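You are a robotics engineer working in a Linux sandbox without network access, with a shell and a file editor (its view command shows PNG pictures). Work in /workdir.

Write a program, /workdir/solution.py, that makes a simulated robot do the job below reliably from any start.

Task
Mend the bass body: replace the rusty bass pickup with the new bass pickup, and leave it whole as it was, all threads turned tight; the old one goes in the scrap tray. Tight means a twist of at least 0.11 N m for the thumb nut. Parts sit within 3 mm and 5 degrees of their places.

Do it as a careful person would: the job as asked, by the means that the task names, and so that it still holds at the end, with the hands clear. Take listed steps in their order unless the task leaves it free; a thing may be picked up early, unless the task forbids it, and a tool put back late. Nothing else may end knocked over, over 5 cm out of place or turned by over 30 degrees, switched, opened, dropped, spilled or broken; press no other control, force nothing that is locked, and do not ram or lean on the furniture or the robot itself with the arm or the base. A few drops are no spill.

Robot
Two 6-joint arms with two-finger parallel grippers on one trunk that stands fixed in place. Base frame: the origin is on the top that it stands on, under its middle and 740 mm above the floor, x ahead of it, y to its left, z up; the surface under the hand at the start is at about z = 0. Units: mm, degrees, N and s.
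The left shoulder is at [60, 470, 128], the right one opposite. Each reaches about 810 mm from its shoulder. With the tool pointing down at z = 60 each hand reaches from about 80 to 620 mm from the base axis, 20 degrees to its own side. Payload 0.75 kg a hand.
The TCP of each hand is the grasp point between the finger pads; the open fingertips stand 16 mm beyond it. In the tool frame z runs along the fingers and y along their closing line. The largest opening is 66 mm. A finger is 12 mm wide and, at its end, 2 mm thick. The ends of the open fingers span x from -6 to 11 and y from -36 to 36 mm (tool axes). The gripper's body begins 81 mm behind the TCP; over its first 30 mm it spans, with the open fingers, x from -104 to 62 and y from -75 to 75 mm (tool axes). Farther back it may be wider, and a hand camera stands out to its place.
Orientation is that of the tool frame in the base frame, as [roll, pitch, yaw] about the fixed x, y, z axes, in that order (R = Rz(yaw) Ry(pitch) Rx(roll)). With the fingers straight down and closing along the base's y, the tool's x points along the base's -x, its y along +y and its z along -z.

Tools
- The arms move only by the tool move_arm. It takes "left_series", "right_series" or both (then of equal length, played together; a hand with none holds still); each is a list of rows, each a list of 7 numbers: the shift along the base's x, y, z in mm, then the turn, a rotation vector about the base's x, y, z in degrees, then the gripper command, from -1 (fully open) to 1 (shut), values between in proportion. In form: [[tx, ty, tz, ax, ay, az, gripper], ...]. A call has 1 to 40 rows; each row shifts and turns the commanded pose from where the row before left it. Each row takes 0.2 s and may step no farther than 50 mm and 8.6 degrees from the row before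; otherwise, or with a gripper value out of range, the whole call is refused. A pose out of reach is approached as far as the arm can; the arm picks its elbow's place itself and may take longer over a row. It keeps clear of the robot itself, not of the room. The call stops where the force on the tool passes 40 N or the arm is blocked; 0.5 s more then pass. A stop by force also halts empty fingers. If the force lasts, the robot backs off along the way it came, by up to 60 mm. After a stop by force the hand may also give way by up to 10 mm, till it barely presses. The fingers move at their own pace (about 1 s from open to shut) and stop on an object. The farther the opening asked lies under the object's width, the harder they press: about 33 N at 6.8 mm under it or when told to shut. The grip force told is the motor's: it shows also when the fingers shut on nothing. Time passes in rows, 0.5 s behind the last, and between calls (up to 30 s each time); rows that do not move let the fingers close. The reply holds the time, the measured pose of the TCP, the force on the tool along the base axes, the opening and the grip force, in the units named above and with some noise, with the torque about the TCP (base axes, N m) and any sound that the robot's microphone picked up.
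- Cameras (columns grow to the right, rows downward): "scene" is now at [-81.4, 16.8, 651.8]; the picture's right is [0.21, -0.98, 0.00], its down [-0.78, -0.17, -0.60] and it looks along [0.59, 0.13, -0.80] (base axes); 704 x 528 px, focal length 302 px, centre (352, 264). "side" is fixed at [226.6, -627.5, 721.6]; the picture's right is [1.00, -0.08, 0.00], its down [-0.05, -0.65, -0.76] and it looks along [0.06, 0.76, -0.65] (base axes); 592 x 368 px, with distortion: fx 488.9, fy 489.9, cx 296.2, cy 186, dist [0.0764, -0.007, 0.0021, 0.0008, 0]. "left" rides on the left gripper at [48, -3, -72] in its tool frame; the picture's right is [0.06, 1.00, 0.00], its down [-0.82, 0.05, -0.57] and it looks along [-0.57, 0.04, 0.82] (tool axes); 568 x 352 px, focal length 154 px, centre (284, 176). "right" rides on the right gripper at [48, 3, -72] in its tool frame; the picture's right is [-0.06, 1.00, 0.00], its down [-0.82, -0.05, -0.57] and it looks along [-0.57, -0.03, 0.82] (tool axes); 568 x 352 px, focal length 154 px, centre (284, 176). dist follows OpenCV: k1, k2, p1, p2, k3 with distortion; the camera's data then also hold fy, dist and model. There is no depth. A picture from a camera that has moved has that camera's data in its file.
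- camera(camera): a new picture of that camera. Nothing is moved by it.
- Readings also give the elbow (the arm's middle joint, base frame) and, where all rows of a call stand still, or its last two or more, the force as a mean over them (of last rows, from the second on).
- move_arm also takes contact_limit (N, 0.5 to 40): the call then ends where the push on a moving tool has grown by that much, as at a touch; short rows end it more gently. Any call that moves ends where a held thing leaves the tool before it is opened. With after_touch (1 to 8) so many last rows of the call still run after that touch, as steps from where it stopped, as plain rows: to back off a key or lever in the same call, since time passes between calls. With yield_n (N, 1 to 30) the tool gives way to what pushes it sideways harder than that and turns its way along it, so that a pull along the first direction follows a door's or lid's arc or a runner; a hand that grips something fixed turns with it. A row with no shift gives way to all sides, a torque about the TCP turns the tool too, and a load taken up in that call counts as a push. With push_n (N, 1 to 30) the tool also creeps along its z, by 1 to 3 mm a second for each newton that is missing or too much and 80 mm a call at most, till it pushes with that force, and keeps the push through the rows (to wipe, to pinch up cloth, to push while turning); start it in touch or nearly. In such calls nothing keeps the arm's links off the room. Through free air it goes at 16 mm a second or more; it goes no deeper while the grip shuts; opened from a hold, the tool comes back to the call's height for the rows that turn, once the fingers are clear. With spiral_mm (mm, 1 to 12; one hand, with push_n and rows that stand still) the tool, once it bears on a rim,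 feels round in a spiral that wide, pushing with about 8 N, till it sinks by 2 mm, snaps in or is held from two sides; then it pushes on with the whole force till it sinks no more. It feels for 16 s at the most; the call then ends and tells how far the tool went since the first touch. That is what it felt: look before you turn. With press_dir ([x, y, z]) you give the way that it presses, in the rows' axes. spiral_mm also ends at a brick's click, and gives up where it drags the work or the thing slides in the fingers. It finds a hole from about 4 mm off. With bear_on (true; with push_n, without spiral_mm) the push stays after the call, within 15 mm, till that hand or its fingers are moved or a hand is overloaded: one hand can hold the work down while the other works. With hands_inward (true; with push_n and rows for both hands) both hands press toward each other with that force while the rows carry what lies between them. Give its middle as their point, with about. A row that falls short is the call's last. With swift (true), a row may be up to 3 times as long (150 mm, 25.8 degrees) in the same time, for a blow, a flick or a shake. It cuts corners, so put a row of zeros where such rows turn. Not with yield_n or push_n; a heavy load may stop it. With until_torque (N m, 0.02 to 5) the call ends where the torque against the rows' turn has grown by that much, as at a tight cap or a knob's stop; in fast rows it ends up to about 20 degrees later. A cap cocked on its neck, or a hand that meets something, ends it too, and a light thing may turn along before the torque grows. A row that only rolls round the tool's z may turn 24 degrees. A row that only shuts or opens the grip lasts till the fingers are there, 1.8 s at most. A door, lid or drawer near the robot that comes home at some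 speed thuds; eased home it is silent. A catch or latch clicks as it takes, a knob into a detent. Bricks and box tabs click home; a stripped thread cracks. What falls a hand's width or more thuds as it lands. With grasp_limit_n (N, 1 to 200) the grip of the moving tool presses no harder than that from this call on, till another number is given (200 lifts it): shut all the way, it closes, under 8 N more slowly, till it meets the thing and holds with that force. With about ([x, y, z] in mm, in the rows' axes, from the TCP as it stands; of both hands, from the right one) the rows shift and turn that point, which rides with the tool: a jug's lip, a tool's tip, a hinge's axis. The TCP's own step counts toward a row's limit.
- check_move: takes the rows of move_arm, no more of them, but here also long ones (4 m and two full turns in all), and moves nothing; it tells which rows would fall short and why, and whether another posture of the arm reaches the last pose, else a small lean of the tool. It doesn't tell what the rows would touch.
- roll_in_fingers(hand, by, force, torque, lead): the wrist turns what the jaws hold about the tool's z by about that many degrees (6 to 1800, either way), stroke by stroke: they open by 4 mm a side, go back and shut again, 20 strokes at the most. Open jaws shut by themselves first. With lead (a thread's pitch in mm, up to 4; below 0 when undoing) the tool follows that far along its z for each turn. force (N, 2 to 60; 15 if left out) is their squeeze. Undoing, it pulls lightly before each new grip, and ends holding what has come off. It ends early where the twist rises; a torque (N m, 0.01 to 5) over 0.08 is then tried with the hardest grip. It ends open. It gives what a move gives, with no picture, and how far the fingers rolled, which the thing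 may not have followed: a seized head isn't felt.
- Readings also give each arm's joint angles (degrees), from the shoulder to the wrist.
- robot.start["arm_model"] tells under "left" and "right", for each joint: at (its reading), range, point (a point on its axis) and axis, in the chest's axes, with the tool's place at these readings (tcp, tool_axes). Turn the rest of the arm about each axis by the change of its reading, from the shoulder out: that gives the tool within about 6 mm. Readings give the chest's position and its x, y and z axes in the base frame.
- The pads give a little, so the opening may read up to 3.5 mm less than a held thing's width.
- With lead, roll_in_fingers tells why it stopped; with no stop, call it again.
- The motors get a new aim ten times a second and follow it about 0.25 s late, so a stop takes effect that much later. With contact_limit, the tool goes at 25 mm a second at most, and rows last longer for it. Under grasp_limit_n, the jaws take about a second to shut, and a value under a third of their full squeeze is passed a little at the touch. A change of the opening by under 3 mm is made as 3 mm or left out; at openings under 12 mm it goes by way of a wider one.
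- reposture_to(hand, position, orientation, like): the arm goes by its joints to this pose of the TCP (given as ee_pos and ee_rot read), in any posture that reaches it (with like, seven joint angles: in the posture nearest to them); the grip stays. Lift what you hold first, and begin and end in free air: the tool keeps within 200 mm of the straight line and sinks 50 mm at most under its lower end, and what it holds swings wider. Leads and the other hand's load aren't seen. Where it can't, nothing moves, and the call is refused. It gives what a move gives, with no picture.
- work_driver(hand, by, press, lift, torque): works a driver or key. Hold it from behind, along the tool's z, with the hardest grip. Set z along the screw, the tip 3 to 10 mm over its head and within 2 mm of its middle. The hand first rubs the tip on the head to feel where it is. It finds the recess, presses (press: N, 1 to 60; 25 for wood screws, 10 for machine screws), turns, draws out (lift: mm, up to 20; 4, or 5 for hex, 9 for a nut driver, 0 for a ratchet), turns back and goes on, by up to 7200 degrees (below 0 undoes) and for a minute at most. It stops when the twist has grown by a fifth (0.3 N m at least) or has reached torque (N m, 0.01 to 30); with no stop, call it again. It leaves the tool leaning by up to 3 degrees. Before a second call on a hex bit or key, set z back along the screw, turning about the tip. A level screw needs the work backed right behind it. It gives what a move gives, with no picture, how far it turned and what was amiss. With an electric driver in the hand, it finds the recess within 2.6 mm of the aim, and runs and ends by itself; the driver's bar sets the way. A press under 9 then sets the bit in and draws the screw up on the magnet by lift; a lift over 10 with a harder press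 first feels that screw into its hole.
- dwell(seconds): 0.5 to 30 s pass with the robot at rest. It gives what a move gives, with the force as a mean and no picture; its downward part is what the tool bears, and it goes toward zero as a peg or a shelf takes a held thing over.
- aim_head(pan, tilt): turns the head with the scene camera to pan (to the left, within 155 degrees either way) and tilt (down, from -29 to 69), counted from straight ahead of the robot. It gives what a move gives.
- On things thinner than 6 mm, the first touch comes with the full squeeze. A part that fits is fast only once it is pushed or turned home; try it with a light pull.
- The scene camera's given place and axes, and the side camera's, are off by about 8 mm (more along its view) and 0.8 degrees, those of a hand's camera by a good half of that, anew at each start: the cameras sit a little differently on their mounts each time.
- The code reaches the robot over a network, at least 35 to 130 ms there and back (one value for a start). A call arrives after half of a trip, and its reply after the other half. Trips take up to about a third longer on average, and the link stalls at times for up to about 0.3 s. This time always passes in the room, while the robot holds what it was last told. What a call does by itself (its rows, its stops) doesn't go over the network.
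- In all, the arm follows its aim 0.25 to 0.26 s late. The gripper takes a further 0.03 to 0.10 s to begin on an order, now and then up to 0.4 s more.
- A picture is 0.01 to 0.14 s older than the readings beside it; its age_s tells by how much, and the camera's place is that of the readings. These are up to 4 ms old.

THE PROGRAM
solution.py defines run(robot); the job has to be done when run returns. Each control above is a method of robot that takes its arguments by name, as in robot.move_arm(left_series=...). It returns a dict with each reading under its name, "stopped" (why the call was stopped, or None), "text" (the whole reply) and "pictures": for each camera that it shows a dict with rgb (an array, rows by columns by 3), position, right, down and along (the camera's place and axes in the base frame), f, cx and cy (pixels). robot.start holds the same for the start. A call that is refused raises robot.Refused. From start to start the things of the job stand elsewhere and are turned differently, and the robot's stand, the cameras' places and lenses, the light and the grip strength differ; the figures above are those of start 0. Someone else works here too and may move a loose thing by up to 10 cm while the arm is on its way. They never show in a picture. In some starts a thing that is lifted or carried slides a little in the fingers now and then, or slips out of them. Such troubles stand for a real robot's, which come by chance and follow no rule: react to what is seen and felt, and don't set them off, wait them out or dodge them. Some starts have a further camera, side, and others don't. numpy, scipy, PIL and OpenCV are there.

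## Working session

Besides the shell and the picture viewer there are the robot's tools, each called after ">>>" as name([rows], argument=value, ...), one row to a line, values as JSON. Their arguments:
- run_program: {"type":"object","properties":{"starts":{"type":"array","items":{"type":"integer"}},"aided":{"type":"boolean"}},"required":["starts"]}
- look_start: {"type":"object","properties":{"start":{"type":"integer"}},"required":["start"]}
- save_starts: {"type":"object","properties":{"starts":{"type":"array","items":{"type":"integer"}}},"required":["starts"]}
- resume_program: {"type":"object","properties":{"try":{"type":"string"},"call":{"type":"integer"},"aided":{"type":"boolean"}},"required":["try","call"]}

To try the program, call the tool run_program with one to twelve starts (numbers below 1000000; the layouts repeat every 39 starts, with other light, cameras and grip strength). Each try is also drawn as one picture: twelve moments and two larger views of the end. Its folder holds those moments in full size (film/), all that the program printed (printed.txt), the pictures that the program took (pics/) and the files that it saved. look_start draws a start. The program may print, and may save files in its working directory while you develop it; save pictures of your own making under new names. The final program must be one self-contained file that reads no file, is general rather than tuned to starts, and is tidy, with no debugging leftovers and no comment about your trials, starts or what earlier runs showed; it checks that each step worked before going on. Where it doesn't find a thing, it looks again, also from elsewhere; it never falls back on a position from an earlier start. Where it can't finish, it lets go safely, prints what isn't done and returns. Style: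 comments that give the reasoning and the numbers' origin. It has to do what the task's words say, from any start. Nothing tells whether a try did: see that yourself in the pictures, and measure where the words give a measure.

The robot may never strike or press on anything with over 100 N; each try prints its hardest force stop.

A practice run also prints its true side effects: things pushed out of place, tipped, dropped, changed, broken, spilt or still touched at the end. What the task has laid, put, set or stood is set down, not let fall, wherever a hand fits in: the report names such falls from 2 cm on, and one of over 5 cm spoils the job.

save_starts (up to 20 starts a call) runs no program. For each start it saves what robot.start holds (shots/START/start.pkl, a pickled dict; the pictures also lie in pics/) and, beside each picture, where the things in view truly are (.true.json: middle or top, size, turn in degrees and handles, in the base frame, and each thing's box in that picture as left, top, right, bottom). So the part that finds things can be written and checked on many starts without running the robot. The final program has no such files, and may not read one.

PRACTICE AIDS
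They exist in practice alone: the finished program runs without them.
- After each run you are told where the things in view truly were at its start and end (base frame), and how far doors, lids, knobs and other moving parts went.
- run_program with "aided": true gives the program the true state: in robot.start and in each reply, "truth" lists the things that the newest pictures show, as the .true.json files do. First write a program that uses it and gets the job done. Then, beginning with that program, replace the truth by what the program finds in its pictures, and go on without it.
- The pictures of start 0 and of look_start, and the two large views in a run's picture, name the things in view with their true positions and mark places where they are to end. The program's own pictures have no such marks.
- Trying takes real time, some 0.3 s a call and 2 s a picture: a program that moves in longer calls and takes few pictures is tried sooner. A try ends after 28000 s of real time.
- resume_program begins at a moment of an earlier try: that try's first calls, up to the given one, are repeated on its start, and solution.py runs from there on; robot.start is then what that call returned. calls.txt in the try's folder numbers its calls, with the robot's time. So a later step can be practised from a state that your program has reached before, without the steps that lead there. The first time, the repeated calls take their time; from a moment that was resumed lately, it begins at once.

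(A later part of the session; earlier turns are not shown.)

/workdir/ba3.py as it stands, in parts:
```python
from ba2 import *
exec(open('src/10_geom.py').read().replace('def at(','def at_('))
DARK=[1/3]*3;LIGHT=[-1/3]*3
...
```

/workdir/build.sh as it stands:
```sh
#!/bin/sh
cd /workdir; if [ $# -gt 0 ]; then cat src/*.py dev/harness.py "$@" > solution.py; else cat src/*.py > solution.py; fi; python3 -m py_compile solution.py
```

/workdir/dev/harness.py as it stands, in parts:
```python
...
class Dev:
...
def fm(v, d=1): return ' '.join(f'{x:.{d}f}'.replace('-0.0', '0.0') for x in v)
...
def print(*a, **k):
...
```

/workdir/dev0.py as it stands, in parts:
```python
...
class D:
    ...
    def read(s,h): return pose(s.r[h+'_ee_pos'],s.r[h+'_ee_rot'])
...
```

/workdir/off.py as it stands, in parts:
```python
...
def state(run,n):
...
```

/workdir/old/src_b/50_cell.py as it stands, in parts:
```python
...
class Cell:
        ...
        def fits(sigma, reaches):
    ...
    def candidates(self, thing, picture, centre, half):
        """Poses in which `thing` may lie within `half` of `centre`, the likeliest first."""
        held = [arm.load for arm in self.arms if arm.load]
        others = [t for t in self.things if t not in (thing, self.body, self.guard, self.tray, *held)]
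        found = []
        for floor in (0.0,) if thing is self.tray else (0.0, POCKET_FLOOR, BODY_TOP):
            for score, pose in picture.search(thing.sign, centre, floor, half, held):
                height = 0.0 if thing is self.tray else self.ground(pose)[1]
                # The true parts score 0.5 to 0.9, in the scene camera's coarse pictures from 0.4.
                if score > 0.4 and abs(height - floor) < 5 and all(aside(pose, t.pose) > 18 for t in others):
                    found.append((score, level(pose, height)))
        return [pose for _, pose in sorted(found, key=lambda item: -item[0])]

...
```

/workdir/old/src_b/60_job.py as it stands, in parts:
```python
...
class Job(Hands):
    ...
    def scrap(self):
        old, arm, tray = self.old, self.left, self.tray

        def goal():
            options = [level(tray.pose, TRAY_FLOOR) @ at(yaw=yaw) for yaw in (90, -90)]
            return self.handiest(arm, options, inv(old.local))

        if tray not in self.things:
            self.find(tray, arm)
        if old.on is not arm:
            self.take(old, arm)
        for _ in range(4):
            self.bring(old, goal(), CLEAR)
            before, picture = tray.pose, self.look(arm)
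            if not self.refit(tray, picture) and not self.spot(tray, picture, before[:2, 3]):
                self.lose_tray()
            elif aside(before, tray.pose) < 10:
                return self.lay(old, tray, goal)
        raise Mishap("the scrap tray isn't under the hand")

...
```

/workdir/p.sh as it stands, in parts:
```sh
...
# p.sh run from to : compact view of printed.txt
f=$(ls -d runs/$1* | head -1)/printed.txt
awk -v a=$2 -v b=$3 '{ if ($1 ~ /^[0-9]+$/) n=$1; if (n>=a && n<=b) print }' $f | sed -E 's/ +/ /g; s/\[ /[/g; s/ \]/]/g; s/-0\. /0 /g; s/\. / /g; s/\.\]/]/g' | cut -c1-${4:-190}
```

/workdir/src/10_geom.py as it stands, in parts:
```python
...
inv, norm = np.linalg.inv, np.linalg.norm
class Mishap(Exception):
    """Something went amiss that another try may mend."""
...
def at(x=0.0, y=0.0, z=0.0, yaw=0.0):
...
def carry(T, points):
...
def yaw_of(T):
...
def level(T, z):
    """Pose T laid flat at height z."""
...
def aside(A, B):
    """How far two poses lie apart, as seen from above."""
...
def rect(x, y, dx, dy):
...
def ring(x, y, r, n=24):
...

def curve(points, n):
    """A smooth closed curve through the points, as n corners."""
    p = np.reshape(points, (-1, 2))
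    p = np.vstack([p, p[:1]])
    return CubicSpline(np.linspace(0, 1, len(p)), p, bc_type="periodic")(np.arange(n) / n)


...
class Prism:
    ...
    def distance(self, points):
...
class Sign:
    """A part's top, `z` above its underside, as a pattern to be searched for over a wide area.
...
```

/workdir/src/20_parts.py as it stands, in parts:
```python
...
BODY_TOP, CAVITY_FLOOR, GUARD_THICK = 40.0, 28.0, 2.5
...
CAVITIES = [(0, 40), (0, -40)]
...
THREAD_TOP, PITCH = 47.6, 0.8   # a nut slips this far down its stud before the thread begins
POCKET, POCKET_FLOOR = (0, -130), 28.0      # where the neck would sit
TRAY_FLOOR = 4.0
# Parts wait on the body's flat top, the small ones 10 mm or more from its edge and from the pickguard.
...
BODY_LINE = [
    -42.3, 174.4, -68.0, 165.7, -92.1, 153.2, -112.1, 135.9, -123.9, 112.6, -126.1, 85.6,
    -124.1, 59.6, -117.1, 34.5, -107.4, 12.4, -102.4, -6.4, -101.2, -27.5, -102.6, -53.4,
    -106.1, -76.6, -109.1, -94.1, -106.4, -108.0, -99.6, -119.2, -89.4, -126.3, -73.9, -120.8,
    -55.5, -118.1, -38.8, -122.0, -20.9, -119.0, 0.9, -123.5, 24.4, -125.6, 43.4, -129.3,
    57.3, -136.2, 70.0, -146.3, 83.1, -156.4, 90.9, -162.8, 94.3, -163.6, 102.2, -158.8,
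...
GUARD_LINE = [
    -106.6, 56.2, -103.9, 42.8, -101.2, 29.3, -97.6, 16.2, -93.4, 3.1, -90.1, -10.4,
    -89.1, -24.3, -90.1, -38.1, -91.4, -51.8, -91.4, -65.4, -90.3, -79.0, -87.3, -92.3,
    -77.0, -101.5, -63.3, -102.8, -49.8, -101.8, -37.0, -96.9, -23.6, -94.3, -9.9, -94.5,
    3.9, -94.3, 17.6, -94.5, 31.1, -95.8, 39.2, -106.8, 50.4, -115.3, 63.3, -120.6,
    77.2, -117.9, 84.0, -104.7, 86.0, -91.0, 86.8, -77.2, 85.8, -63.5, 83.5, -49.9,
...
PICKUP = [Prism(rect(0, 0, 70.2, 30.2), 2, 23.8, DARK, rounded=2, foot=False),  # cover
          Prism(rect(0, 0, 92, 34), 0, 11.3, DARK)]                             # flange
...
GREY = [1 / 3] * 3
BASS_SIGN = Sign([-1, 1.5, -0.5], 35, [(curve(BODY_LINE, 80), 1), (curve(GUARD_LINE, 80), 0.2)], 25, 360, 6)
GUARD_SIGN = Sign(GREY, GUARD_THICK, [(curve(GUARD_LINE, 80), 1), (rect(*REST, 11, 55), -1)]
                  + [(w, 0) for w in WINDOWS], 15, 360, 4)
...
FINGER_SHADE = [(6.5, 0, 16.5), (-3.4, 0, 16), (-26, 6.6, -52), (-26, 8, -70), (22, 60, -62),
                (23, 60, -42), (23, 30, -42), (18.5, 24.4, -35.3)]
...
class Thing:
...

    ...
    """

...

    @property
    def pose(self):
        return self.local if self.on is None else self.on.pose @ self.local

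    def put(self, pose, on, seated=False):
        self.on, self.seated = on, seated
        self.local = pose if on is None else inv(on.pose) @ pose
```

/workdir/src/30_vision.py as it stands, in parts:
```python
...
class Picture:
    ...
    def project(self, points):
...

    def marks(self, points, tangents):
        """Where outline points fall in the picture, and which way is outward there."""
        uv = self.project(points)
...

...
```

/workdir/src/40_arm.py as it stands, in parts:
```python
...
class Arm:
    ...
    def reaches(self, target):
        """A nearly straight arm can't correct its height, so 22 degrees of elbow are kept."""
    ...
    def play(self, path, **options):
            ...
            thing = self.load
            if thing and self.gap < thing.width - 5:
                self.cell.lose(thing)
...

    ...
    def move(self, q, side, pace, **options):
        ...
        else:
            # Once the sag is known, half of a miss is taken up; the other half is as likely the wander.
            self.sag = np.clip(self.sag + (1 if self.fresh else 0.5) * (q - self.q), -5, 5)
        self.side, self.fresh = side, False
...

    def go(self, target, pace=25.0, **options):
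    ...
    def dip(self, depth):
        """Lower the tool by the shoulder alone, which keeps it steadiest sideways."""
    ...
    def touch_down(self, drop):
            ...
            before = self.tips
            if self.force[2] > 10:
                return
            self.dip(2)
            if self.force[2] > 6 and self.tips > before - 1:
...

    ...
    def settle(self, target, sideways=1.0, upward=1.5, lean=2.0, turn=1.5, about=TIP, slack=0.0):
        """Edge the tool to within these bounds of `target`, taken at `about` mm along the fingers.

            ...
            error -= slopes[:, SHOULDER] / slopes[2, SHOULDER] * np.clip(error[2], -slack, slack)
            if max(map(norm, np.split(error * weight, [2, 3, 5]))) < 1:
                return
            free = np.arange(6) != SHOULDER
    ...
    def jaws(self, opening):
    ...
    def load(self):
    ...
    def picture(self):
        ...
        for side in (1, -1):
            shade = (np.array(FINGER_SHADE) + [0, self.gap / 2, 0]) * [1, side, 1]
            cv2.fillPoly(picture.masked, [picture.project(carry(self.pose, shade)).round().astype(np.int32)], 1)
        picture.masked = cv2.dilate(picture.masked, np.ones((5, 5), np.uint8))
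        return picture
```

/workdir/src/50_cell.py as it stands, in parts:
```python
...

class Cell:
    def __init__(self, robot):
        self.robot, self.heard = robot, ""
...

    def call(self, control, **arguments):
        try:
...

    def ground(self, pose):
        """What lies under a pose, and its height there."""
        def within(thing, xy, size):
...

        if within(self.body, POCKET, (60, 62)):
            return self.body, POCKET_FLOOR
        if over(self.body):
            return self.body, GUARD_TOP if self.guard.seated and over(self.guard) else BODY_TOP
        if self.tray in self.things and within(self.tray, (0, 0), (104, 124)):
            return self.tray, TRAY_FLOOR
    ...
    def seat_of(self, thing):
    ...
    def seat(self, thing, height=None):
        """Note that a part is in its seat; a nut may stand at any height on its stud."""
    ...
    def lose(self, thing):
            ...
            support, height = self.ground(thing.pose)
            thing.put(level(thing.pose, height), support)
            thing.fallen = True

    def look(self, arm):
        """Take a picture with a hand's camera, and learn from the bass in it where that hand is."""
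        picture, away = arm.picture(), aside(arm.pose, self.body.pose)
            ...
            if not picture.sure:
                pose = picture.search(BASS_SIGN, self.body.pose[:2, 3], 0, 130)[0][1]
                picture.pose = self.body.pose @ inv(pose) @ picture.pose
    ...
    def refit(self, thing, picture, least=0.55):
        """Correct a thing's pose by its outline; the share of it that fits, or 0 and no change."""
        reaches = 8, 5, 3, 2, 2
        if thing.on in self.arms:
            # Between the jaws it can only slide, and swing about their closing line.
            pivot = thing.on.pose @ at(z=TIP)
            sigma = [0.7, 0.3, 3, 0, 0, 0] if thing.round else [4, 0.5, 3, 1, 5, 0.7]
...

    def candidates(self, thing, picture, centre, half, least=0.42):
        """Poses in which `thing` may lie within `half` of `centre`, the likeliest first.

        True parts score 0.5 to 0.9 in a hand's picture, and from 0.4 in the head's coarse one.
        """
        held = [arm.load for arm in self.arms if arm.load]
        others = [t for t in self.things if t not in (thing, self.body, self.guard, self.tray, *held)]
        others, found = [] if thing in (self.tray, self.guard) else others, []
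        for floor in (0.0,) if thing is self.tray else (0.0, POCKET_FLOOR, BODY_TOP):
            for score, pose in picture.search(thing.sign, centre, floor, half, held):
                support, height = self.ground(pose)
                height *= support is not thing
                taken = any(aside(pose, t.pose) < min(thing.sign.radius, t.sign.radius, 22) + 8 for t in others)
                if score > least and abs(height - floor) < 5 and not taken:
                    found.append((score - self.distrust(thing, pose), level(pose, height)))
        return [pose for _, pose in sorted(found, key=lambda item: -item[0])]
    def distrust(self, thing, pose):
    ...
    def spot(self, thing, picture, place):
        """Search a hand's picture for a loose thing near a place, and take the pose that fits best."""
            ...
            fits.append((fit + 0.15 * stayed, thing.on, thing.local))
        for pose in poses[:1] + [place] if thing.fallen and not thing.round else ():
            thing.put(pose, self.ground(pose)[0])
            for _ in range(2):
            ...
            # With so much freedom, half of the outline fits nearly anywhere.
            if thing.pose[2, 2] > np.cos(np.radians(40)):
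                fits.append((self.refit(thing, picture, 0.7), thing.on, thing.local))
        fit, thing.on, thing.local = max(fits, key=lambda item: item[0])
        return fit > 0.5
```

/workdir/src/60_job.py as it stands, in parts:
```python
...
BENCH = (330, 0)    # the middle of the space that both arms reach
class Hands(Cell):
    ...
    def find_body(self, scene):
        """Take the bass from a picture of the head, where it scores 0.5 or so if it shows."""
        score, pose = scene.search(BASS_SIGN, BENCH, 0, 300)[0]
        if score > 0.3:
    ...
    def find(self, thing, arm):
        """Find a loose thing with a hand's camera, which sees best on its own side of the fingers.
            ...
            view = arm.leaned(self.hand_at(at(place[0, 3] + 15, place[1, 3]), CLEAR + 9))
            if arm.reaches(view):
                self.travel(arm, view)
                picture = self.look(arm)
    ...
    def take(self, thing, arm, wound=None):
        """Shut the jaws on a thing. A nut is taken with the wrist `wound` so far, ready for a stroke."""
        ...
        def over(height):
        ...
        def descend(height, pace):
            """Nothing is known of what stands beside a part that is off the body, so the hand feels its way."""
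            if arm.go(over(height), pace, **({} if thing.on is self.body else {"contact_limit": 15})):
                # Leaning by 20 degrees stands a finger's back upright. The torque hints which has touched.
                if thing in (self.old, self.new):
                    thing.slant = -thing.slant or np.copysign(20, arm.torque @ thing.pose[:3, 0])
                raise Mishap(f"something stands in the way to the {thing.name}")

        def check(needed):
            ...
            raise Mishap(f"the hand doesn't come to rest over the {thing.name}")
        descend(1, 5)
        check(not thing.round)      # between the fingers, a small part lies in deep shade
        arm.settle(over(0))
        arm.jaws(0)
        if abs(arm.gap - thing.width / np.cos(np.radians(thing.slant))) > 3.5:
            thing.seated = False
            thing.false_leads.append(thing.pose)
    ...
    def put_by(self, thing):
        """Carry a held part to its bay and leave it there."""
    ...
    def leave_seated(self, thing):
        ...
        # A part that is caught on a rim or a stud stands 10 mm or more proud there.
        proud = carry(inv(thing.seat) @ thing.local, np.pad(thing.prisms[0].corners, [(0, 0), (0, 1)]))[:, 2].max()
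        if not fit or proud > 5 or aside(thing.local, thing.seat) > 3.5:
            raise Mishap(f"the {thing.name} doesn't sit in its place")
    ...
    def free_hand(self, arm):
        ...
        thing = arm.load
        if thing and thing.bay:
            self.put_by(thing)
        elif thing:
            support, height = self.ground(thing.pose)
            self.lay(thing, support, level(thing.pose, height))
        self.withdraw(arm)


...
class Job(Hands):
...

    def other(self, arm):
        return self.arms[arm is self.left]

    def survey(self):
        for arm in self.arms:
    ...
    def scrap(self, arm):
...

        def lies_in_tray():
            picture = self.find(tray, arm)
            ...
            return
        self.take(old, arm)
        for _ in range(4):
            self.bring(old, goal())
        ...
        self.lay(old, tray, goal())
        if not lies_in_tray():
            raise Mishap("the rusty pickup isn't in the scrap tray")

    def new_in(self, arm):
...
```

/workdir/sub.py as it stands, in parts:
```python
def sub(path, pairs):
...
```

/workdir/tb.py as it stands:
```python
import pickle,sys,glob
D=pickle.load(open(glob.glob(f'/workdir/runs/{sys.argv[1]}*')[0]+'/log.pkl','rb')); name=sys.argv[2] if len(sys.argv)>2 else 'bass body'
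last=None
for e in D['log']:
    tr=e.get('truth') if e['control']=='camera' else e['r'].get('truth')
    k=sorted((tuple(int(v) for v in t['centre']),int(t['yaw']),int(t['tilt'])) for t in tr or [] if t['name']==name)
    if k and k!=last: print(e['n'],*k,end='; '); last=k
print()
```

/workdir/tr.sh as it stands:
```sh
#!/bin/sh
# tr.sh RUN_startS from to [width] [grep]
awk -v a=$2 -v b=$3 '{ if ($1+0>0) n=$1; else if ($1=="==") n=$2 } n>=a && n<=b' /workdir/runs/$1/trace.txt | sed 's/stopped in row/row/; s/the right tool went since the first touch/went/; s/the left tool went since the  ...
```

View /workdir/v/a.png

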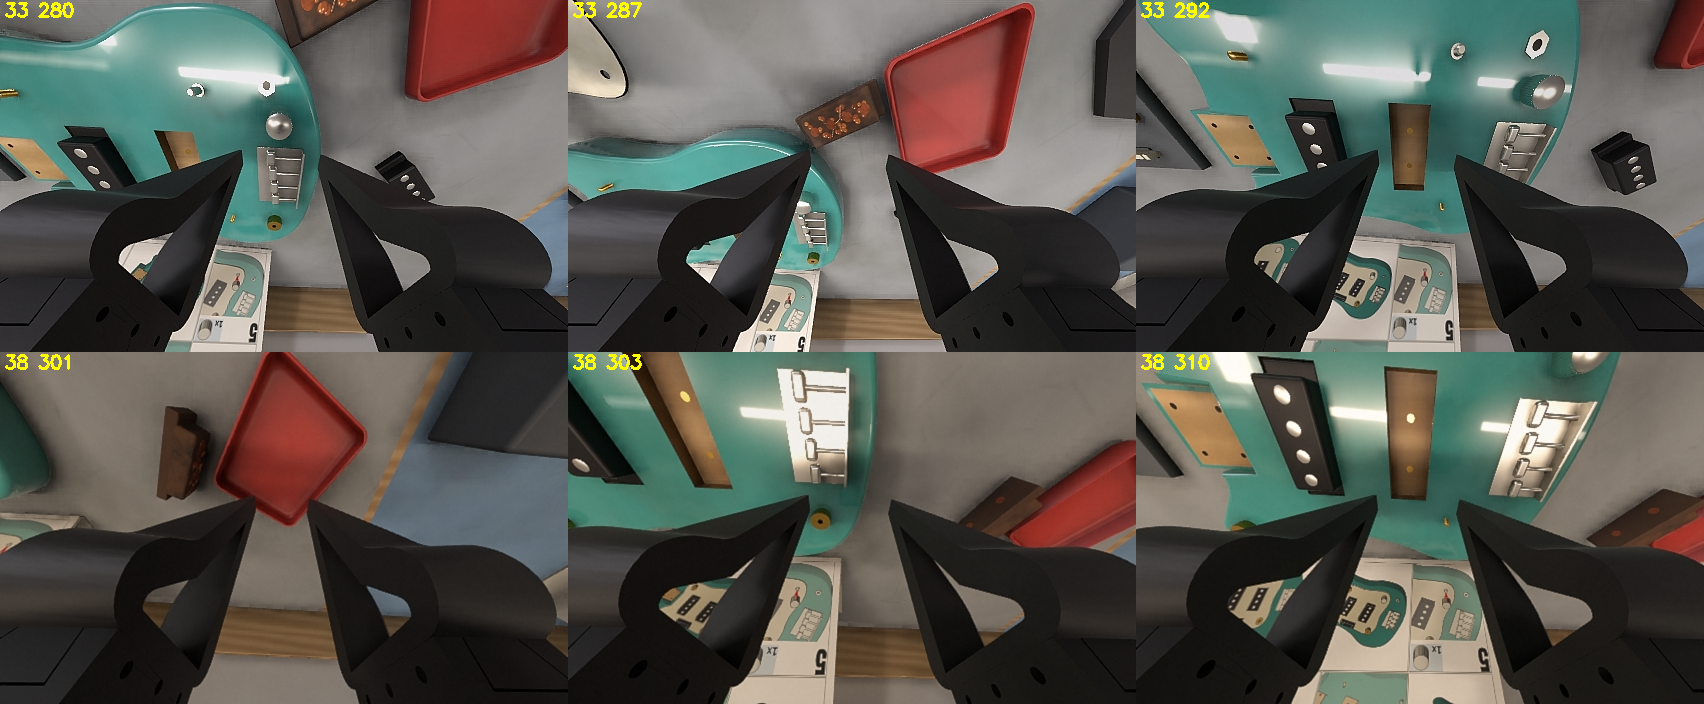

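```bash
cd /workdir && ./tr.sh 036_start38 321 335 100 | cut -c1-100; ./tr.sh 036_start38 408 448 125 | grep -v "refit rusty" | cut -c1-125; python3 tb.py 036_start38 | cut -c1-900
```

```text
321   look [0.1 -0.3 -0.5 0.2 0.0 0.0] 144/153 
321   refit rusty pickup [-0.5 0.0 -0.2 0.3 -0.3 0.1] 46/58 
322 L take.settle [6.0 39.4 40.3|0.0 0.6 0.1] F[1 -1 12] g49.4 
323 L take.settle [6.0 39.4 40.4|-0.2 0.8 0.1] F[-0 0 14] g49.8 
324 L take.settle [6.0 39.4 40.8|-0.7 1.5 0.1] F[-2 -0 15] g49.4 
325 L take.settle [6.2 38.8 40.0|0.1 0.2 0.2] F[-8 11 17] M0.11 g50.2 
326 L take.settle [6.1 38.9 40.2|0.0 0.6 0.2] F[-3 3 21] M0.12 g50.1 
327 L take.settle [6.0 39.2 40.2|-0.4 1.1 0.2] F[-2 2 21] M0.14 g49.8 
328 L take.settle [5.9 39.0 40.6|-0.7 1.7 0.2] F[-4 4 25] g49.9 
329 L take.settle [5.9 38.9 40.1|-0.1 0.7 0.1] F[-8 12 25] M0.16 g50.1 
330 L take.settle [5.9 38.9 40.2|-0.3 0.9 0.1] F[-3 3 29] M0.17 g49.9 
331 L take.settle [5.9 39.0 40.5|-0.7 1.5 0.1] F[-4 4 32] M0.1 g49.9 
332 L take.settle [5.8 38.6 40.3|-0.1 0.4 0.0] F[-12 14 32] M0.28 g50.4 
333 L take.settle [6.3 39.6 40.9|-0.2 0.3 0.0] F[-3 5 -0] g49.0 stops so far: 1, the hardest at 43 N
!! the left arm row 2: the force on the tool passed its limit at 43 N (the readings are from after t
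334 L back_off.jaws [6.4 39.5 41.0|-0.2 0.3 0.0] F[1 -1 0] g59.0 stops so far: 1, the hardest at 43 
335 L rise_to.go [8.3 36.4 80.5|0.0 0.3 0.1] F[-0 -0 -2] g59.0 stops so far: 1, the hardest at 43 N
408 L take.settle [6.7 39.8 40.8|-0.6 1.0 -0.2] F[-4 8 29] M0.22 g50.6 stops so far: 1, the hardest at 43 N
409 L take.jaws [15.7 46.1 40.3|-0.6 0.7 -1.1] F[-7 17 24] M-0.11 g0.0 stops so far: 1, the hardest at 43 N
!! the jaws missed the rusty pickup; trying again
410 L back_off.jaws [13.3 33.4 41.3|-1.5 2.5 -1.4] F[2 -2 18] g31.0 stops so far: 1, the hardest at 43 N
411 L rise_to.go [14.8 26.8 70.6|-1.2 2.3 -2.7] F[-1 3 -2] g32.0 stops so far: 1, the hardest at 43 N
412 L rise_to.go [14.3 31.1 67.3|-0.7 1.6 -2.0] F[3 -5 -1] g32.0 stops so far: 1, the hardest at 43 N
413 L rise_to.go [14.4 33.3 74.1|-0.6 1.5 -1.8] F[1 -1 -2] g32.0 stops so far: 1, the hardest at 43 N
414 L rise_to.go [14.9 32.9 80.9|-1.0 2.1 -1.4] F[2 -2 -2] g32.0 stops so far: 1, the hardest at 43 N
415 L rise_to.go [15.1 32.5 87.1|-1.5 2.7 -1.4] F[4 -7 -0] g32.0 stops so far: 1, the hardest at 43 N
!! the left hand doesn't rise
416 L travel.go [68.2 440.0 102.5|0.9 1.7 -0.3] F[5 -0 -1] g32.0 stops so far: 1, the hardest at 43 N
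417   look [] UNSURE
417   cand scrap tray [393 417 0 60]
417   refit scrap tray [-0.2 1.5 -0.3 1.4 0.9 0.9] 52/64 
417   refit scrap tray [] 30/65 FAILED
417   refit scrap tray [-7.4 2.4 0.4 -0.2 0.1 1.5] 52/64 
417   cand rusty pickup
418 L travel.go [28.3 35.8 92.9|-1.4 0.0 0.1] F[-4 5 -1] g49.0 stops so far: 1, the hardest at 43 N
419   look [] 29/252 53/279 24/303 UNSURE
419   cand rusty pickup [330 -145 28 7] [344 -5 40 0]
420 L travel.go [-86.9 305.9 189.1|-0.2 0.1 0.1] F[2 -2 0] g49.0 stops so far: 1, the hardest at 43 N
421 R places_to_look.overview *[-238.4 -148.0 0.1|0.2 0.2 0.6] F[0 -0 -0] g11.2 stops so far: 1, the hardest at 43 N
422   cand rusty pickup [322 -5 40 0] [336 -173 28 90] [360 -5 40 0]
423 L travel.go [6.1 18.7 98.9|-1.1 1.0 -0.5] F[-4 6 -2] g49.0 stops so far: 1, the hardest at 43 N
424   look [] 34/225 46/278 78/325 UNSURE
424   cand rusty pickup [342 -8 40 0] [346 -166 28 90]
425 L descend.go [22.9 16.0 62.1|1.2 0.3 -0.6] F[-4 7 -1] g49.0 stops so far: 1, the hardest at 43 N
426   look [] 35/231 33/230 60/314 UNSURE
427 L rise_to.go [29.0 8.6 92.3|0.3 1.4 -0.6] F[-1 3 0] g49.0 stops so far: 1, the hardest at 43 N
428 L travel.go [-87.5 305.8 201.6|-2.6 3.1 -0.4] F[3 -2 2] g49.0 stops so far: 1, the hardest at 43 N
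429 R look_at_bass.overview *[-238.4 -148.0 0.1|0.2 0.2 0.6] F[-0 -0 -0] g11.2 stops so far: 1, the hardest at 43 N
431 L travel.go [31.9 32.1 158.1|-7.3 2.4 0.8] F[-1 3 1] g49.0 left hand out of reach, approached as far as the arm can: row 
432   look [] 10/302 37/318 36/282 UNSURE
!! the bass body wasn't where it was last seen; trying again
433 L back_off.jaws [32.5 36.0 158.3|-7.3 2.0 1.0] F[1 3 1] g58.9 stops so far: 1, the hardest at 43 N
434 L travel.go [-410.0 375.2 139.7|-2.8 -4.9 74.3] F[-2 -1 -1] g58.9 stops so far: 1, the hardest at 43 N
435   look [] UNSURE
435   cand scrap tray [394 420 0 60]
435   refit scrap tray [-1.5 0.0 0.4 1.7 1.5 1.2] 60/75 
435   refit scrap tray [] 32/75 FAILED
435   refit scrap tray [-0.7 0.8 0.7 0.4 0.6 0.3] 60/75 
435   cand rusty pickup
436 L travel.go [23.7 54.1 116.1|-3.5 -3.5 76.1] F[-2 8 -2] g49.0 left hand out of reach, approached as far as the arm can: r
437   look [] 9/174 11/158 23/196 UNSURE
437   cand rusty pickup [301 -18 40 0] [291 -148 40 0]
438 L travel.go [-316.3 204.2 197.5|-1.4 -0.7 75.2] F[2 -2 0] g49.0 stops so far: 1, the hardest at 43 N
439 R places_to_look.overview *[88.7 -65.4 0.1|-0.1 0.4 76.2] F[-1 -0 1] g11.2 stops so far: 1, the hardest at 43 N
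440   cand rusty pickup [345 -10 0 0] [353 -186 0 0] [-31 80 0 98] [-31 -68 0 82]
441 L travel.go [-6.3 224.4 94.2|-1.2 -0.7 74.8] F[-5 6 -2] g49.0 stops so far: 1, the hardest at 43 N
442   look [] 4/58 UNSURE
442   cand rusty pickup [346 -173 0 0] [366 -5 0 0]
443 L travel.go [162.4 184.5 92.9|-38.1 -6.7 81.0] F[-3 8 -0] g49.0 stops so far: 1, the hardest at 43 N
444   look [] 1/16 UNSURE
444   cand rusty pickup [456 -187 0 142] [358 -353 0 0] [358 -177 0 90]
!! the left arm doesn't reach [ 473. -187.  102.]; trying again
445 L back_off.jaws [163.6 184.8 93.6|-38.4 -6.9 81.1] F[0 2 0] g58.9 stops so far: 1, the hardest at 43 N
446 L travel.go [-407.6 391.7 113.7|-1.8 1.9 75.2] F[-4 1 -1] g58.9 stops so far: 1, the hardest at 43 N
447   look [] UNSURE
447   cand scrap tray [393 421 0 60]
447   refit scrap tray [0.0 -1.2 -0.1 0.6 1.3 1.3] 59/72 
447   refit scrap tray [] 45/70 FAILED
447   refit scrap tray [0.8 -0.4 -0.4 -0.9 0.0 0.2] 60/72 
447   cand rusty pickup
448 L travel.go [6.9 59.2 124.5|-0.6 0.3 -0.4] F[3 -8 5] g49.0 stops so far: 2, the hardest at 43 N | row 25: the force on th
!! the left arm row 25: the force on the tool passed its limit at 43 N (the readings are from after the stop) (hand on the ot
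1 ((336, -23, 27), -90, 0); 48 ((335, -22, 27), -90, 0); 63 ((335, -21, 27), -90, 0); 76 ((335, -21, 27), -89, 0); 90 ((335, -21, 27), -90, 0); 92 ((335, -21, 27), -89, 0); 120 ((334, -21, 27), -89, 0); 163 ((335, -22, 27), -89, 0); 188 ((334, -22, 27), -89, 0); 189 ((334, -23, 27), -89, 0); 213 ((334, -24, 27), -89, 0); 359 ((332, -24, 27), -89, 0); 383 ((333, -26, 27), -89, 0); 385 ((337, -23, 27), -91, 0); 409 ((345, -42, 27), -91, 0); 
```

```bash
cd /workdir && python3 - <<'E'
from sub import sub
sub('src/10_geom.py',[
("""def curve(points, n):""","""def raised(corners, z=0.0):
    return np.c_[corners, np.full(len(corners), z)]


def curve(points, n):"""),
])
sub('src/20_parts.py',[
("""BASS_SIGN = Sign([-1, 1.5, -0.5], 35, [(curve(BODY_LINE, 80), 1), (curve(GUARD_LINE, 80), 0.2)], 25, 360, 6)
""","""BASS_SIGN, BARE_SIGN = (Sign([-1, 1.5, -0.5], 35, [(curve(BODY_LINE, 80), 1), *patches], 25, 360, 6) for patches in (
    [(curve(GUARD_LINE, 80), 0.2)], [(rect(*place, 80, 40), 0) for place in (*CAVITIES, (0, 142))]))
"""),
])
sub('src/30_vision.py',[
("""    def marks(self, points, tangents):""","""    def mask(self, corners, margin):
        \"\"\"Leave a polygon, and `margin` pixels round it, out of all that is looked for.\"\"\"
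        uv = [self.project(corners).round().astype(np.int32)]
        cv2.polylines(cv2.fillPoly(self.masked, uv, 1), uv, True, 1, 2 * margin)

    def marks(self, points, tangents):"""),
])
sub('src/40_arm.py',[
("""            shade = (np.array(FINGER_SHADE) + [0, self.gap / 2, 0]) * [1, side, 1]
            cv2.fillPoly(picture.masked, [picture.project(carry(self.pose, shade)).round().astype(np.int32)], 1)
        picture.masked = cv2.dilate(picture.masked, np.ones((5, 5), np.uint8))
""","""            picture.mask(carry(self.pose, (np.array(FINGER_SHADE) + [0, self.gap / 2, 0]) * [1, side, 1]), 2)
"""),
("""            if thing and self.gap < thing.width - 5:""","""            if thing and self.gap < 0.7 * thing.width:"""),
("""        else:
            # Once the sag is known, half""","""        elif not self.touches:
            # Once the sag is known, half"""),
("""            if max(map(norm, np.split(error * weight, [2, 3, 5]))) < 1:
""","""            if max(map(norm, np.split(error * weight, [2, 3, 5]))) < 1 or self.touches:
"""),
("""    @property
    def tips(self):""","""    @property
    def touches(self):
        \"\"\"Whether the tool bears on something. Friction reads up to 5 N upward, and twice that sideways.\"\"\"
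        return self.force[2] > 10 or norm(self.force) > 20

    @property
    def tips(self):"""),
("""            if self.force[2] > 10:
                return
            self.dip(2)""","""            if self.touches:
                return
            self.dip(2)"""),
("""        \"\"\"Dip by `drop`, and on until something bears the tool; friction alone reads up to 5 N.\"\"\"""",
 """        \"\"\"Dip by `drop`, and on until something bears the tool.\"\"\""""),
])
sub('src/50_cell.py',[
("""    def call(self, control, **arguments):""","""    @property
    def body_sign(self):
        return BARE_SIGN if self.guard in self.things and not self.guard.seated else BASS_SIGN

    def call(self, control, **arguments):"""),
("""picture.search(BASS_SIGN, self.body.pose[:2, 3], 0, 130)""","""picture.search(self.body_sign, self.body.pose[:2, 3], 0, 130)"""),
("""            thing.put(level(thing.pose, height), support)
            thing.fallen = True
""","""            thing.put(level(thing.pose, height), support)
            thing.fallen = True
            if thing is self.old:
                thing.false_leads = [self.seat_of(thing)] * int(aside(thing.pose, self.seat_of(thing)) > 50)
"""),
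("""        reaches = 8, 5, 3, 2, 2
        if thing.on in self.arms:""","""        reaches = 8, 5, 3, 2, 2
        if thing is self.old:
            return self.match_rust(picture)
        if thing.on in self.arms:"""),
("""    def candidates(self, thing, picture, centre, half, least=0.42):""",
"""    def match_rust(self, picture):
        \"\"\"Correct the loose rusty pickup's place by its colour; the score, or 0 and no change.

        Its outline is faint against the tray, and after a fall it may lie on any side. It is counted
        as 10 mm lower than the ground, so that the jaws also get it where it is back in its cavity.
        \"\"\"
        old, floor = self.old, self.ground(self.old.pose)[1]
        score, pose = self.search(old, picture, old.pose[:2, 3], floor, 12)[0]
        if score < LIKELY:
            return 0.0
        pose = pose @ at(yaw=180 * (abs(yaw_of(inv(old.pose) @ pose)) > 90))
        old.put(level(pose, max(floor - 10, 0)), self.ground(pose)[0])
        return score + 0.1

    def search(self, thing, picture, centre, floor, half):
        if thing is self.old:       # bare wood looks much like rust
            picture.mask(carry(self.body.pose, raised(rect(*POCKET, 66, 80), BODY_TOP)), 5)
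            if any(aside(lead, self.seat_of(thing)) < 25 for lead in thing.false_leads):
                picture.mask(carry(self.seat_of(thing), raised(rect(0, 0, 94, 36), BODY_TOP - CAVITY_FLOOR)), 5)
        return picture.search(thing.sign, centre, floor, half, [arm.load for arm in self.arms if arm.load])

    def taken(self, thing, pose):
        \"\"\"Whether another of the small parts is known to be at this place.\"\"\"
        large = self.body, self.guard, self.tray
        return thing not in large and any(
            aside(pose, other.pose) < min(thing.sign.radius, other.sign.radius, 22) + 8
            for other in self.things if other not in (thing, *large) and other.on not in self.arms)

    def candidates(self, thing, picture, centre, half, least=LIKELY):"""),
("""        \"\"\"Poses in which `thing` may lie within `half` of `centre`, the likeliest first.

        True parts score 0.5 to 0.9 in a hand's picture, and from 0.4 in the head's coarse one.
        \"\"\"
        held = [arm.load for arm in self.arms if arm.load]
        others = [t for t in self.things if t not in (thing, self.body, self.guard, self.tray, *held)]
        others, found = [] if thing in (self.tray, self.guard) else others, []
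""","""        \"\"\"Poses in which `thing` may lie within `half` of `centre`, the likeliest first.\"\"\"
        found = []
"""),
("""            for score, pose in picture.search(thing.sign, centre, floor, half, held):
""","""            for score, pose in self.search(thing, picture, centre, floor, half):
"""),
("""                taken = any(aside(pose, t.pose) < min(thing.sign.radius, t.sign.radius, 22) + 8 for t in others)
                if score > least and abs(height - floor) < 5 and not taken:
""","""                if score > least and abs(height - floor) < 5 and not self.taken(thing, pose):
"""),
("""        for pose in poses[:1] + [place] if thing.fallen and not thing.round else ():
""","""        for pose in poses[:1] + [place] if thing.fallen and thing in (self.guard, self.new) else ():
"""),
("""            if thing.pose[2, 2] > np.cos(np.radians(40)):
                fits.append((self.refit(thing, picture, 0.7), thing.on, thing.local))
""","""            if thing.pose[2, 2] > np.cos(np.radians(40)) and not self.taken(thing, thing.pose):
                fit = self.refit(thing, picture, 0.72) - self.distrust(thing, thing.pose)
                fits.append((fit, thing.on, thing.local))
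"""),
("""class Cell:
""","""LIKELY = 0.42       # true parts score 0.5 to 0.9 in a hand's picture, and from 0.4 in the head's coarse one


class Cell:
"""),
("""    def ground(self, pose):""","""    def other(self, arm):
        return self.arms[arm is self.left]

    def ground(self, pose):"""),
])
sub('src/60_job.py',[
("""    def other(self, arm):
        return self.arms[arm is self.left]

""",""),
("""scene.search(BASS_SIGN, BENCH, 0, 300)""","""scene.search(self.body_sign, BENCH, 0, 300)"""),
("""            if arm.reaches(view):
""","""            if arm.reaches(view) and aside(view, self.other(arm).pose) > 150:       # a gripper is that wide
"""),
("""            \"\"\"Nothing is known of what stands beside a part that is off the body, so the hand feels its way.\"\"\"
            if arm.go(over(height), pace, **({} if thing.on is self.body else {"contact_limit": 15})):
                # Leaning by 20 degrees stands a finger's back upright. The torque hints which has touched.
                if thing in (self.old, self.new):
                    thing.slant = -thing.slant or np.copysign(20, arm.torque @ thing.pose[:3, 0])
                raise Mishap(f"something stands in the way to the {thing.name}")
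""","""            \"\"\"Go down, by feel where it isn't known what stands beside the thing; whether nothing was met.\"\"\"
            known = thing.on is self.body and not thing.fallen
            if not arm.go(over(height), pace, **({} if known else {"contact_limit": 15})):
                return True
            if arm.tips < thing.pose[2, 3] + thing.height and height < above:       # low enough to take it
                return False
            # Leaning by 20 degrees stands a finger's back upright. The torque hints which one has touched.
            if thing in (self.old, self.new):
                thing.slant = -thing.slant or np.copysign(20, arm.torque @ thing.pose[:3, 0])
            raise Mishap(f"something stands in the way to the {thing.name}")
"""),
("""        descend(1, 5)
        check(not thing.round)      # between the fingers, a small part lies in deep shade
        arm.settle(over(0))
        arm.jaws(0)
        if abs(arm.gap - thing.width / np.cos(np.radians(thing.slant))) > 3.5:
""","""        if descend(1, 5):
            check(thing in (self.new, self.guard))      # the others are hard to see in the fingers' shade
            arm.settle(over(0))
        arm.jaws(0)
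        # The rusty pickup may be taken any way up, and is 27 mm high.
        if abs(arm.gap - thing.width / np.cos(np.radians(thing.slant))) > (9 if thing is self.old else 3.5):
"""),
("""        proud = carry(inv(thing.seat) @ thing.local, np.pad(thing.prisms[0].corners, [(0, 0), (0, 1)]))[:, 2].max()
""","""        proud = carry(inv(thing.seat) @ thing.local, raised(thing.prisms[0].corners))[:, 2].max()
"""),
("""        if thing and thing.bay:
            self.put_by(thing)
        elif thing:
""","""        if thing and thing.bay:
            try:
                self.put_by(thing)
            finally:
                thing.bay = None        # if it can't be got there, it is set down where it is
        elif thing:
"""),
])
s=open('src/60_job.py').read()
a=s.index("        def lies_in_tray():"); b=s.index("        self.take(old, arm)\n")
s=s[:a]+"""        if tray not in self.things:
            self.find(tray, arm)
"""+s[b:]
s=s.replace("""        if not lies_in_tray():
            raise Mishap("the rusty pickup isn't in the scrap tray")
""","""        seen = self.spot(old, self.find(tray, arm), tray.pose)
        corners = carry(inv(tray.pose) @ old.pose, raised(PICKUP[1].corners))
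        if not seen or tray.prisms[0].distance(corners).max() > 0:
            raise Mishap("the rusty pickup isn't in the scrap tray")
""")
open('src/60_job.py','w').write(s)
E
./build.sh dev/none.py; cat > /tmp/t8.py <<'E'
import sys; sys.path.insert(0,'/workdir')
from off import *
import time,io,re,glob,os
Dev.out=io.StringIO()
def truth(e,name):
    return [(t['centre'],t['yaw'],t['tilt']) for t in e['truth'] if t['name']==name]
# every picture after a slip of the old pickup, until it is retaken (max 9)
for d in sorted(glob.glob('runs/03[46]_start*')):
    run=os.path.basename(d); L=open(d+'/printed.txt').read(); m=re.search(r'\[(\d+)\] the rusty pickup slipped',L)
    if not m: continue
    n0=int(m[1]); D=load(run); k=0; first=None
    for e in D['log']:
        if e['control']!='camera' or e['n']<=n0: continue
        j,arm,P=state(run,e['n']); old=j.old
        if old.on in j.arms or k>=7 or len(j.to_do)<6: break
        k+=1
        if first is None: first=old.pose; far=aside(first,j.seat_of(old))>50; print(run,'slipped at',fm((inv(j.body.pose)@first)[:3,3],0))
        old.put(first,j.ground(first)[0]); old.false_leads=[j.seat_of(old)]*int(far)
        tr=truth(e,'rusty bass pickup')
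        if arm is None:
            print('  ',e['n'],'head',[fm(p[:3,3],0) for p in j.candidates(old,P,first[:2,3],160,.35)],tr); continue
        if arm.tips<70 and tr: 
            old.put(at(*tr[0][0][:2],0,tr[0][1]+90)@at(4,4),None); f=j.match_rust(P); print('  ',e['n'],'close tips %.0f'%arm.tips,'%.2f'%f,fm(old.pose[:3,3],0),'%.0f'%yaw_of(old.pose),tr); continue
        ok=j.spot(old,P,at(x=-15)@arm.pose); f=j.match_rust(P) if ok else 0
        print('  ',e['n'],'hand',fm(arm.pose[:2,3],0),ok,'%.2f'%f,fm(old.pose[:3,3],0),'%.0f'%yaw_of(old.pose),tr)
E
python3 /tmp/t8.py | sed 's/\.0//g'
```

```text
[323] 034_start26 slipped at -0 41 40
[323]    322 hand 489 294 False 00 334 10 40 -0 [([334, 8, 47], -90, 22)]
[325]    324 hand 342 9 True 0.73 328 5 30 0 [([334, 8, 47], -90, 22)]
[327]    326 hand 331 6 True 0.72 326 5 30 -0 [([334, 8, 47], -90, 22)]
[329]    328 close tips 50 0.72 323 3 30 -0 [([334, 8, 47], -90, 22)]
[351]    350 hand 492 294 True 0.67 485 259 0 113 [([479, 263, 28], -160, 14)]
[331] 034_start30 slipped at 50 246 4
[331]    330 hand 421 272 True 0.71 406 250 0 68 [([398, 251, 28], -24, 13)]
[302] 034_start31 slipped at -0 40 40
[302]    301 hand 193 235 False 00 330 12 40 1 [([333, 11, 42], -89, 0)]
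[304]    303 hand 337 14 True 0.78 323 12 30 0 [([333, 11, 42], -89, 0)]
[306]    305 close tips 65 0.77 320 12 30 -0 [([333, 11, 42], -89, 0)]
[308]    307 close tips 46 0.75 318 12 30 -0 [([333, 11, 42], -89, 0)]
[304] 036_start32 slipped at -34 234 0
[304]    303 hand 301 272 True 0.71 282 184 0 -83 [([281, 191, 30], -175, 22)]
[306]    305 hand 282 192 True 0.71 284 186 0 -83 [([281, 191, 30], -175, 22)]
[308]    307 close tips 46 0.65 287 183 0 -90 [([281, 191, 30], -175, 22)]
[310]    309 close tips 28 0.62 287 181 0 -90 [([281, 191, 30], -175, 22)]
[279] 036_start33 slipped at -67 138 40
[279]    278 hand 184 250 True 0.79 185 140 0 120 [([180, 143, 14], -152, 0)]
[281]    280 hand 291 107 True 0.54 199 133 0 120 [([180, 143, 14], -152, 0)]
[284]    283 head ['180 152 0'] [([180, 143, 14], -152, 0)]
[286]    285 hand 318 18 False 00 273 104 40 -62 [([180, 143, 14], -152, 0)]
[288]    287 hand 196 154 True 0.78 187 144 0 120 [([180, 143, 14], -152, 0)]
[291]    290 head ['180 152 0'] [([180, 143, 14], -152, 0)]
[293]    292 hand 320 14 False 00 273 104 40 -62 [([180, 143, 14], -152, 0)]
[297] 036_start34 slipped at 0 39 40
[297]    296 hand 370 267 False 00 329 8 40 1 [([333, 9, 42], -89, 0)]
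[299]    298 hand 343 7 True 0.76 321 9 30 0 [([333, 9, 42], -89, 0)]
[301]    300 close tips 66 0.75 318 8 30 0 [([333, 9, 42], -89, 0)]
[303]    302 close tips 46 0.71 314 8 30 0 [([333, 9, 42], -89, 0)]
[279] 036_start35 slipped at 36 149 40
[279]    278 hand 442 278 True 0.59 395 113 30 -113 [([362, 86, 60], -104, 13)]
[281]    280 hand 387 119 True 0.68 368 81 30 165 [([362, 86, 60], -104, 13)]
[283]    282 hand 367 83 True 0.68 368 81 30 158 [([362, 86, 60], -104, 13)]
[285]    284 hand 370 78 True 0.61 368 80 30 158 [([362, 86, 60], -104, 13)]
[287]    286 close tips 65 0.59 388 98 30 -98 [([362, 86, 60], -104, 13)]
[305] 036_start36 slipped at -0 40 40
[305]    304 hand 391 269 False 00 343 5 40 -0 [([334, 11, 42], -90, 0)]
[307]    306 hand 359 3 True 0.76 338 5 30 0 [([334, 11, 42], -90, 0)]
[309]    308 close tips 67 0.74 335 6 30 -0 [([334, 11, 42], -90, 0)]
[311]    310 close tips 47 0.70 333 6 30 0 [([334, 11, 42], -90, 0)]
[302] 036_start38 slipped at 19 171 40
[302]    301 hand 410 417 True 0.59 409 317 0 150 [([404, 308, 17], 64, 90)]
[304]    303 hand 375 137 True 0.60 400 86 30 98 [([404, 308, 17], 64, 90)]
[307]    306 head ['413 310 0'] [([404, 308, 17], 64, 90)]
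[309]    308 hand 324 18 False 00 358 141 40 -11 [([404, 308, 17], 64, 90)]
[311]    310 hand 367 19 False 00 358 141 40 -11 [([404, 308, 17], 64, 90)]
[314]    313 head ['413 292 0'] [([404, 308, 17], 64, 90)]
[316]    315 hand 338 21 False 00 358 141 40 -11 [([404, 308, 17], 64, 90)]
```

```bash
cd /workdir && python3 - <<'E'
from sub import sub
sub('src/50_cell.py',[
("""        if within(self.body, POCKET, (60, 62)):
            return self.body, POCKET_FLOOR
""","""        if within(self.body, POCKET, (60, 62)):
            return self.body, CAVITY_FLOOR
        if not (self.old.seated or self.new.seated) and within(self.body, self.old.seat[:2, 3], (76, 18)):
            return self.body, CAVITY_FLOOR
"""),
("(0.0, POCKET_FLOOR, BODY_TOP)","(0.0, CAVITY_FLOOR, BODY_TOP)"),
("""        Its outline is faint against the tray, and after a fall it may lie on any side. It is counted
        as 10 mm lower than the ground, so that the jaws also get it where it is back in its cavity.
""","""        Its outline is faint against the tray, and after a fall it may lie on any side. It is counted
        as low as it can be, so that the jaws get it whether it has sunk into its cavity or not.
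"""),
("""        old.put(level(pose, max(floor - 10, 0)), self.ground(pose)[0])
""","""        support = self.ground(pose)[0]
        old.put(level(pose, CAVITY_FLOOR + 1 if support is self.body else 0), support)
"""),
("""        if thing is self.old:       # bare wood looks much like rust
            picture.mask(carry(self.body.pose, raised(rect(*POCKET, 66, 80), BODY_TOP)), 5)
""","""        if thing is self.old:       # brass and bare wood look much like rust
            for nut in self.nuts:
                picture.mask(carry(nut.pose, raised(ring(0, 0, 11), 6)), 5)
            picture.mask(carry(self.body.pose, raised(rect(*POCKET, 66, 80), BODY_TOP)), 5)
"""),
])
sub('src/20_parts.py',[("""POCKET, POCKET_FLOOR = (0, -130), 28.0      # where the neck would sit
""","""POCKET = (0, -130)              # where the neck would sit; as deep as the cavities
""")])
E
./build.sh dev/none.py; python3 /tmp/t8.py | sed 's/\.0//g' | grep -v "^.....    ... head" | cut -c7-; cat > /tmp/t9.py <<'E'
import sys; sys.path.insert(0,'/workdir')
from off import *
import time,io,re,glob,os
Dev.out=io.StringIO()
def truth(e,name): return [(t['centre'],t['yaw']) for t in e['truth'] if t['name']==name]
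for run,ns in (('036_start38',(419,424,426,422,430,306)),('036_start33',(283,290)),('036_start32',range(280,330)),('033_start15',range(240,300)),('033_start20',range(250,320))):
    D=load(run); k=0
    for e in D['log']:
        if e['control']!='camera' or e['n'] not in ns: continue
        if e['camera']=='scene':
            j,arm,P=state(run,e['n'])
            print(run,e['n'],'head',j.guard.seated,[f"{sc:.2f} {fm(p[:2,3],0)} {yaw_of(p):.0f}" for sg in (BASS_SIGN,BARE_SIGN) for sc,p in P.search(sg,BENCH,0,300)[:1]],truth(e,'bass body'))
        elif run=='036_start38':
            j,arm,P=state(run,e['n']); print(run,e['n'],P.sure,Dev.hits,fm(j.body.pose[:2,3]),'%.0f'%yaw_of(j.body.pose),truth(e,'bass body'))
E
python3 /tmp/t9.py
```

```text
034_start26 slipped at -0 41 40
   322 hand 489 294 False 00 334 10 40 -0 [([334, 8, 47], -90, 22)]
   324 hand 342 9 True 0.71 334 3 29 0 [([334, 8, 47], -90, 22)]
   326 hand 331 6 True 0.72 336 4 29 -0 [([334, 8, 47], -90, 22)]
   328 close tips 50 0.72 335 3 29 -0 [([334, 8, 47], -90, 22)]
   350 hand 492 294 True 0.67 485 259 0 113 [([479, 263, 28], -160, 14)]
034_start30 slipped at 50 246 4
   330 hand 421 272 True 0.71 406 250 0 68 [([398, 251, 28], -24, 13)]
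034_start31 slipped at -0 40 40
   301 hand 193 235 False 00 330 12 40 1 [([333, 11, 42], -89, 0)]
   303 hand 337 14 True 0.76 329 12 29 0 [([333, 11, 42], -89, 0)]
   305 close tips 65 0.77 328 12 29 -0 [([333, 11, 42], -89, 0)]
   307 close tips 46 0.76 326 12 29 -0 [([333, 11, 42], -89, 0)]
036_start32 slipped at -34 234 0
   303 hand 301 272 True 0.71 282 184 0 -83 [([281, 191, 30], -175, 22)]
   305 hand 282 192 True 0.71 284 186 0 -83 [([281, 191, 30], -175, 22)]
   307 close tips 46 0.65 287 183 0 -90 [([281, 191, 30], -175, 22)]
   309 close tips 28 0.62 287 181 0 -90 [([281, 191, 30], -175, 22)]
036_start33 slipped at -67 138 40
   278 hand 184 250 True 0.79 185 140 0 120 [([180, 143, 14], -152, 0)]
   280 hand 291 107 True 0.54 199 133 0 120 [([180, 143, 14], -152, 0)]
   285 hand 318 18 False 00 273 104 40 -62 [([180, 143, 14], -152, 0)]
   287 hand 196 154 True 0.78 187 144 0 120 [([180, 143, 14], -152, 0)]
   292 hand 320 14 False 00 273 104 40 -62 [([180, 143, 14], -152, 0)]
036_start34 slipped at 0 39 40
   296 hand 370 267 False 00 329 8 40 1 [([333, 9, 42], -89, 0)]
   298 hand 343 7 True 0.74 331 9 29 0 [([333, 9, 42], -89, 0)]
   300 close tips 66 0.76 328 8 29 0 [([333, 9, 42], -89, 0)]
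   302 close tips 46 0.73 328 8 29 0 [([333, 9, 42], -89, 0)]
036_start35 slipped at 36 149 40
   278 hand 442 278 False 00 371 120 40 -18 [([362, 86, 60], -104, 13)]
   280 hand 387 119 True 0.68 368 81 29 165 [([362, 86, 60], -104, 13)]
   282 hand 367 83 True 0.69 368 83 29 158 [([362, 86, 60], -104, 13)]
   284 hand 370 78 True 0.68 369 85 29 -8 [([362, 86, 60], -104, 13)]
   286 close tips 65 0.68 368 84 29 -8 [([362, 86, 60], -104, 13)]
036_start36 slipped at -0 40 40
   304 hand 391 269 False 00 343 5 40 -0 [([334, 11, 42], -90, 0)]
   306 hand 359 3 True 0.73 344 5 29 0 [([334, 11, 42], -90, 0)]
   308 close tips 67 0.74 335 6 29 -0 [([334, 11, 42], -90, 0)]
   310 close tips 47 0.70 333 6 29 0 [([334, 11, 42], -90, 0)]
036_start38 slipped at 19 171 40
   301 hand 410 417 True 0.59 409 317 0 150 [([404, 308, 17], 64, 90)]
   303 hand 375 137 False 00 358 141 40 -11 [([404, 308, 17], 64, 90)]
   308 hand 324 18 False 00 358 141 40 -11 [([404, 308, 17], 64, 90)]
   310 hand 367 19 False 00 358 141 40 -11 [([404, 308, 17], 64, 90)]
   315 hand 338 21 False 00 358 141 40 -11 [([404, 308, 17], 64, 90)]
[307] 036_start38 306 head False ['0.37 141 -75 -67', '0.71 339 -21 0'] [([334.0, -24.0, 27.0], -89.0)]
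[420] 036_start38 419 True  29/252 53/281 254/292 285.9 -25.1 -1 [([345.0, -42.0, 27.0], -91.0)]
[423] 036_start38 422 head False ['0.38 141 -75 -75', '0.72 351 -45 0'] [([345.0, -42.0, 27.0], -91.0)]
[425] 036_start38 424 True  34/229 46/279 214/225 288.2 -53.5 -1 [([345.0, -42.0, 27.0], -91.0)]
[427] 036_start38 426 False  31/234 34/230 105/212 338.9 -28.3 0 [([345.0, -42.0, 27.0], -91.0)]
[431] 036_start38 430 head False ['0.38 141 -75 -75', '0.72 351 -45 0'] [([345.0, -42.0, 27.0], -91.0)]
[284] 036_start33 283 head False ['0.38 129 -57 -75', '0.71 333 -21 0'] [([335.0, -25.0, 27.0], -89.0)]
[291] 036_start33 290 head False ['0.39 129 -51 -75', '0.70 333 -21 0'] [([335.0, -25.0, 27.0], -89.0)]
[288] 036_start32 287 head False ['0.41 117 -63 -75', '0.72 327 -27 0'] [([334.0, -23.0, 27.0], -90.0)]
[257] 033_start15 256 head True ['0.50 345 -39 0', '0.28 57 303 -105'] [([334.0, -22.0, 27.0], -89.0)]
[262] 033_start15 261 head False ['0.39 111 -9 -83', '0.65 333 -9 0'] [([334.0, -22.0, 27.0], -89.0)]
[285] 033_start15 284 head False ['0.38 111 -3 -83', '0.65 333 -9 0'] [([334.0, -21.0, 27.0], -89.0)]
[271] 033_start20 270 head True ['0.52 321 -27 0', '0.26 189 327 142'] [([333.0, -24.0, 27.0], -88.0)]
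[281] 033_start20 280 head False ['0.46 321 -273 0', '0.68 327 -39 0'] [([333.0, -24.0, 27.0], -88.0)]
[309] 033_start20 308 head False ['0.46 321 -273 0', '0.69 327 -39 0'] [([333.0, -24.0, 27.0], -88.0)]
[314] 033_start20 313 head False ['0.46 321 -273 0', '0.70 327 -39 0'] [([333.0, -24.0, 27.0], -88.0)]
```

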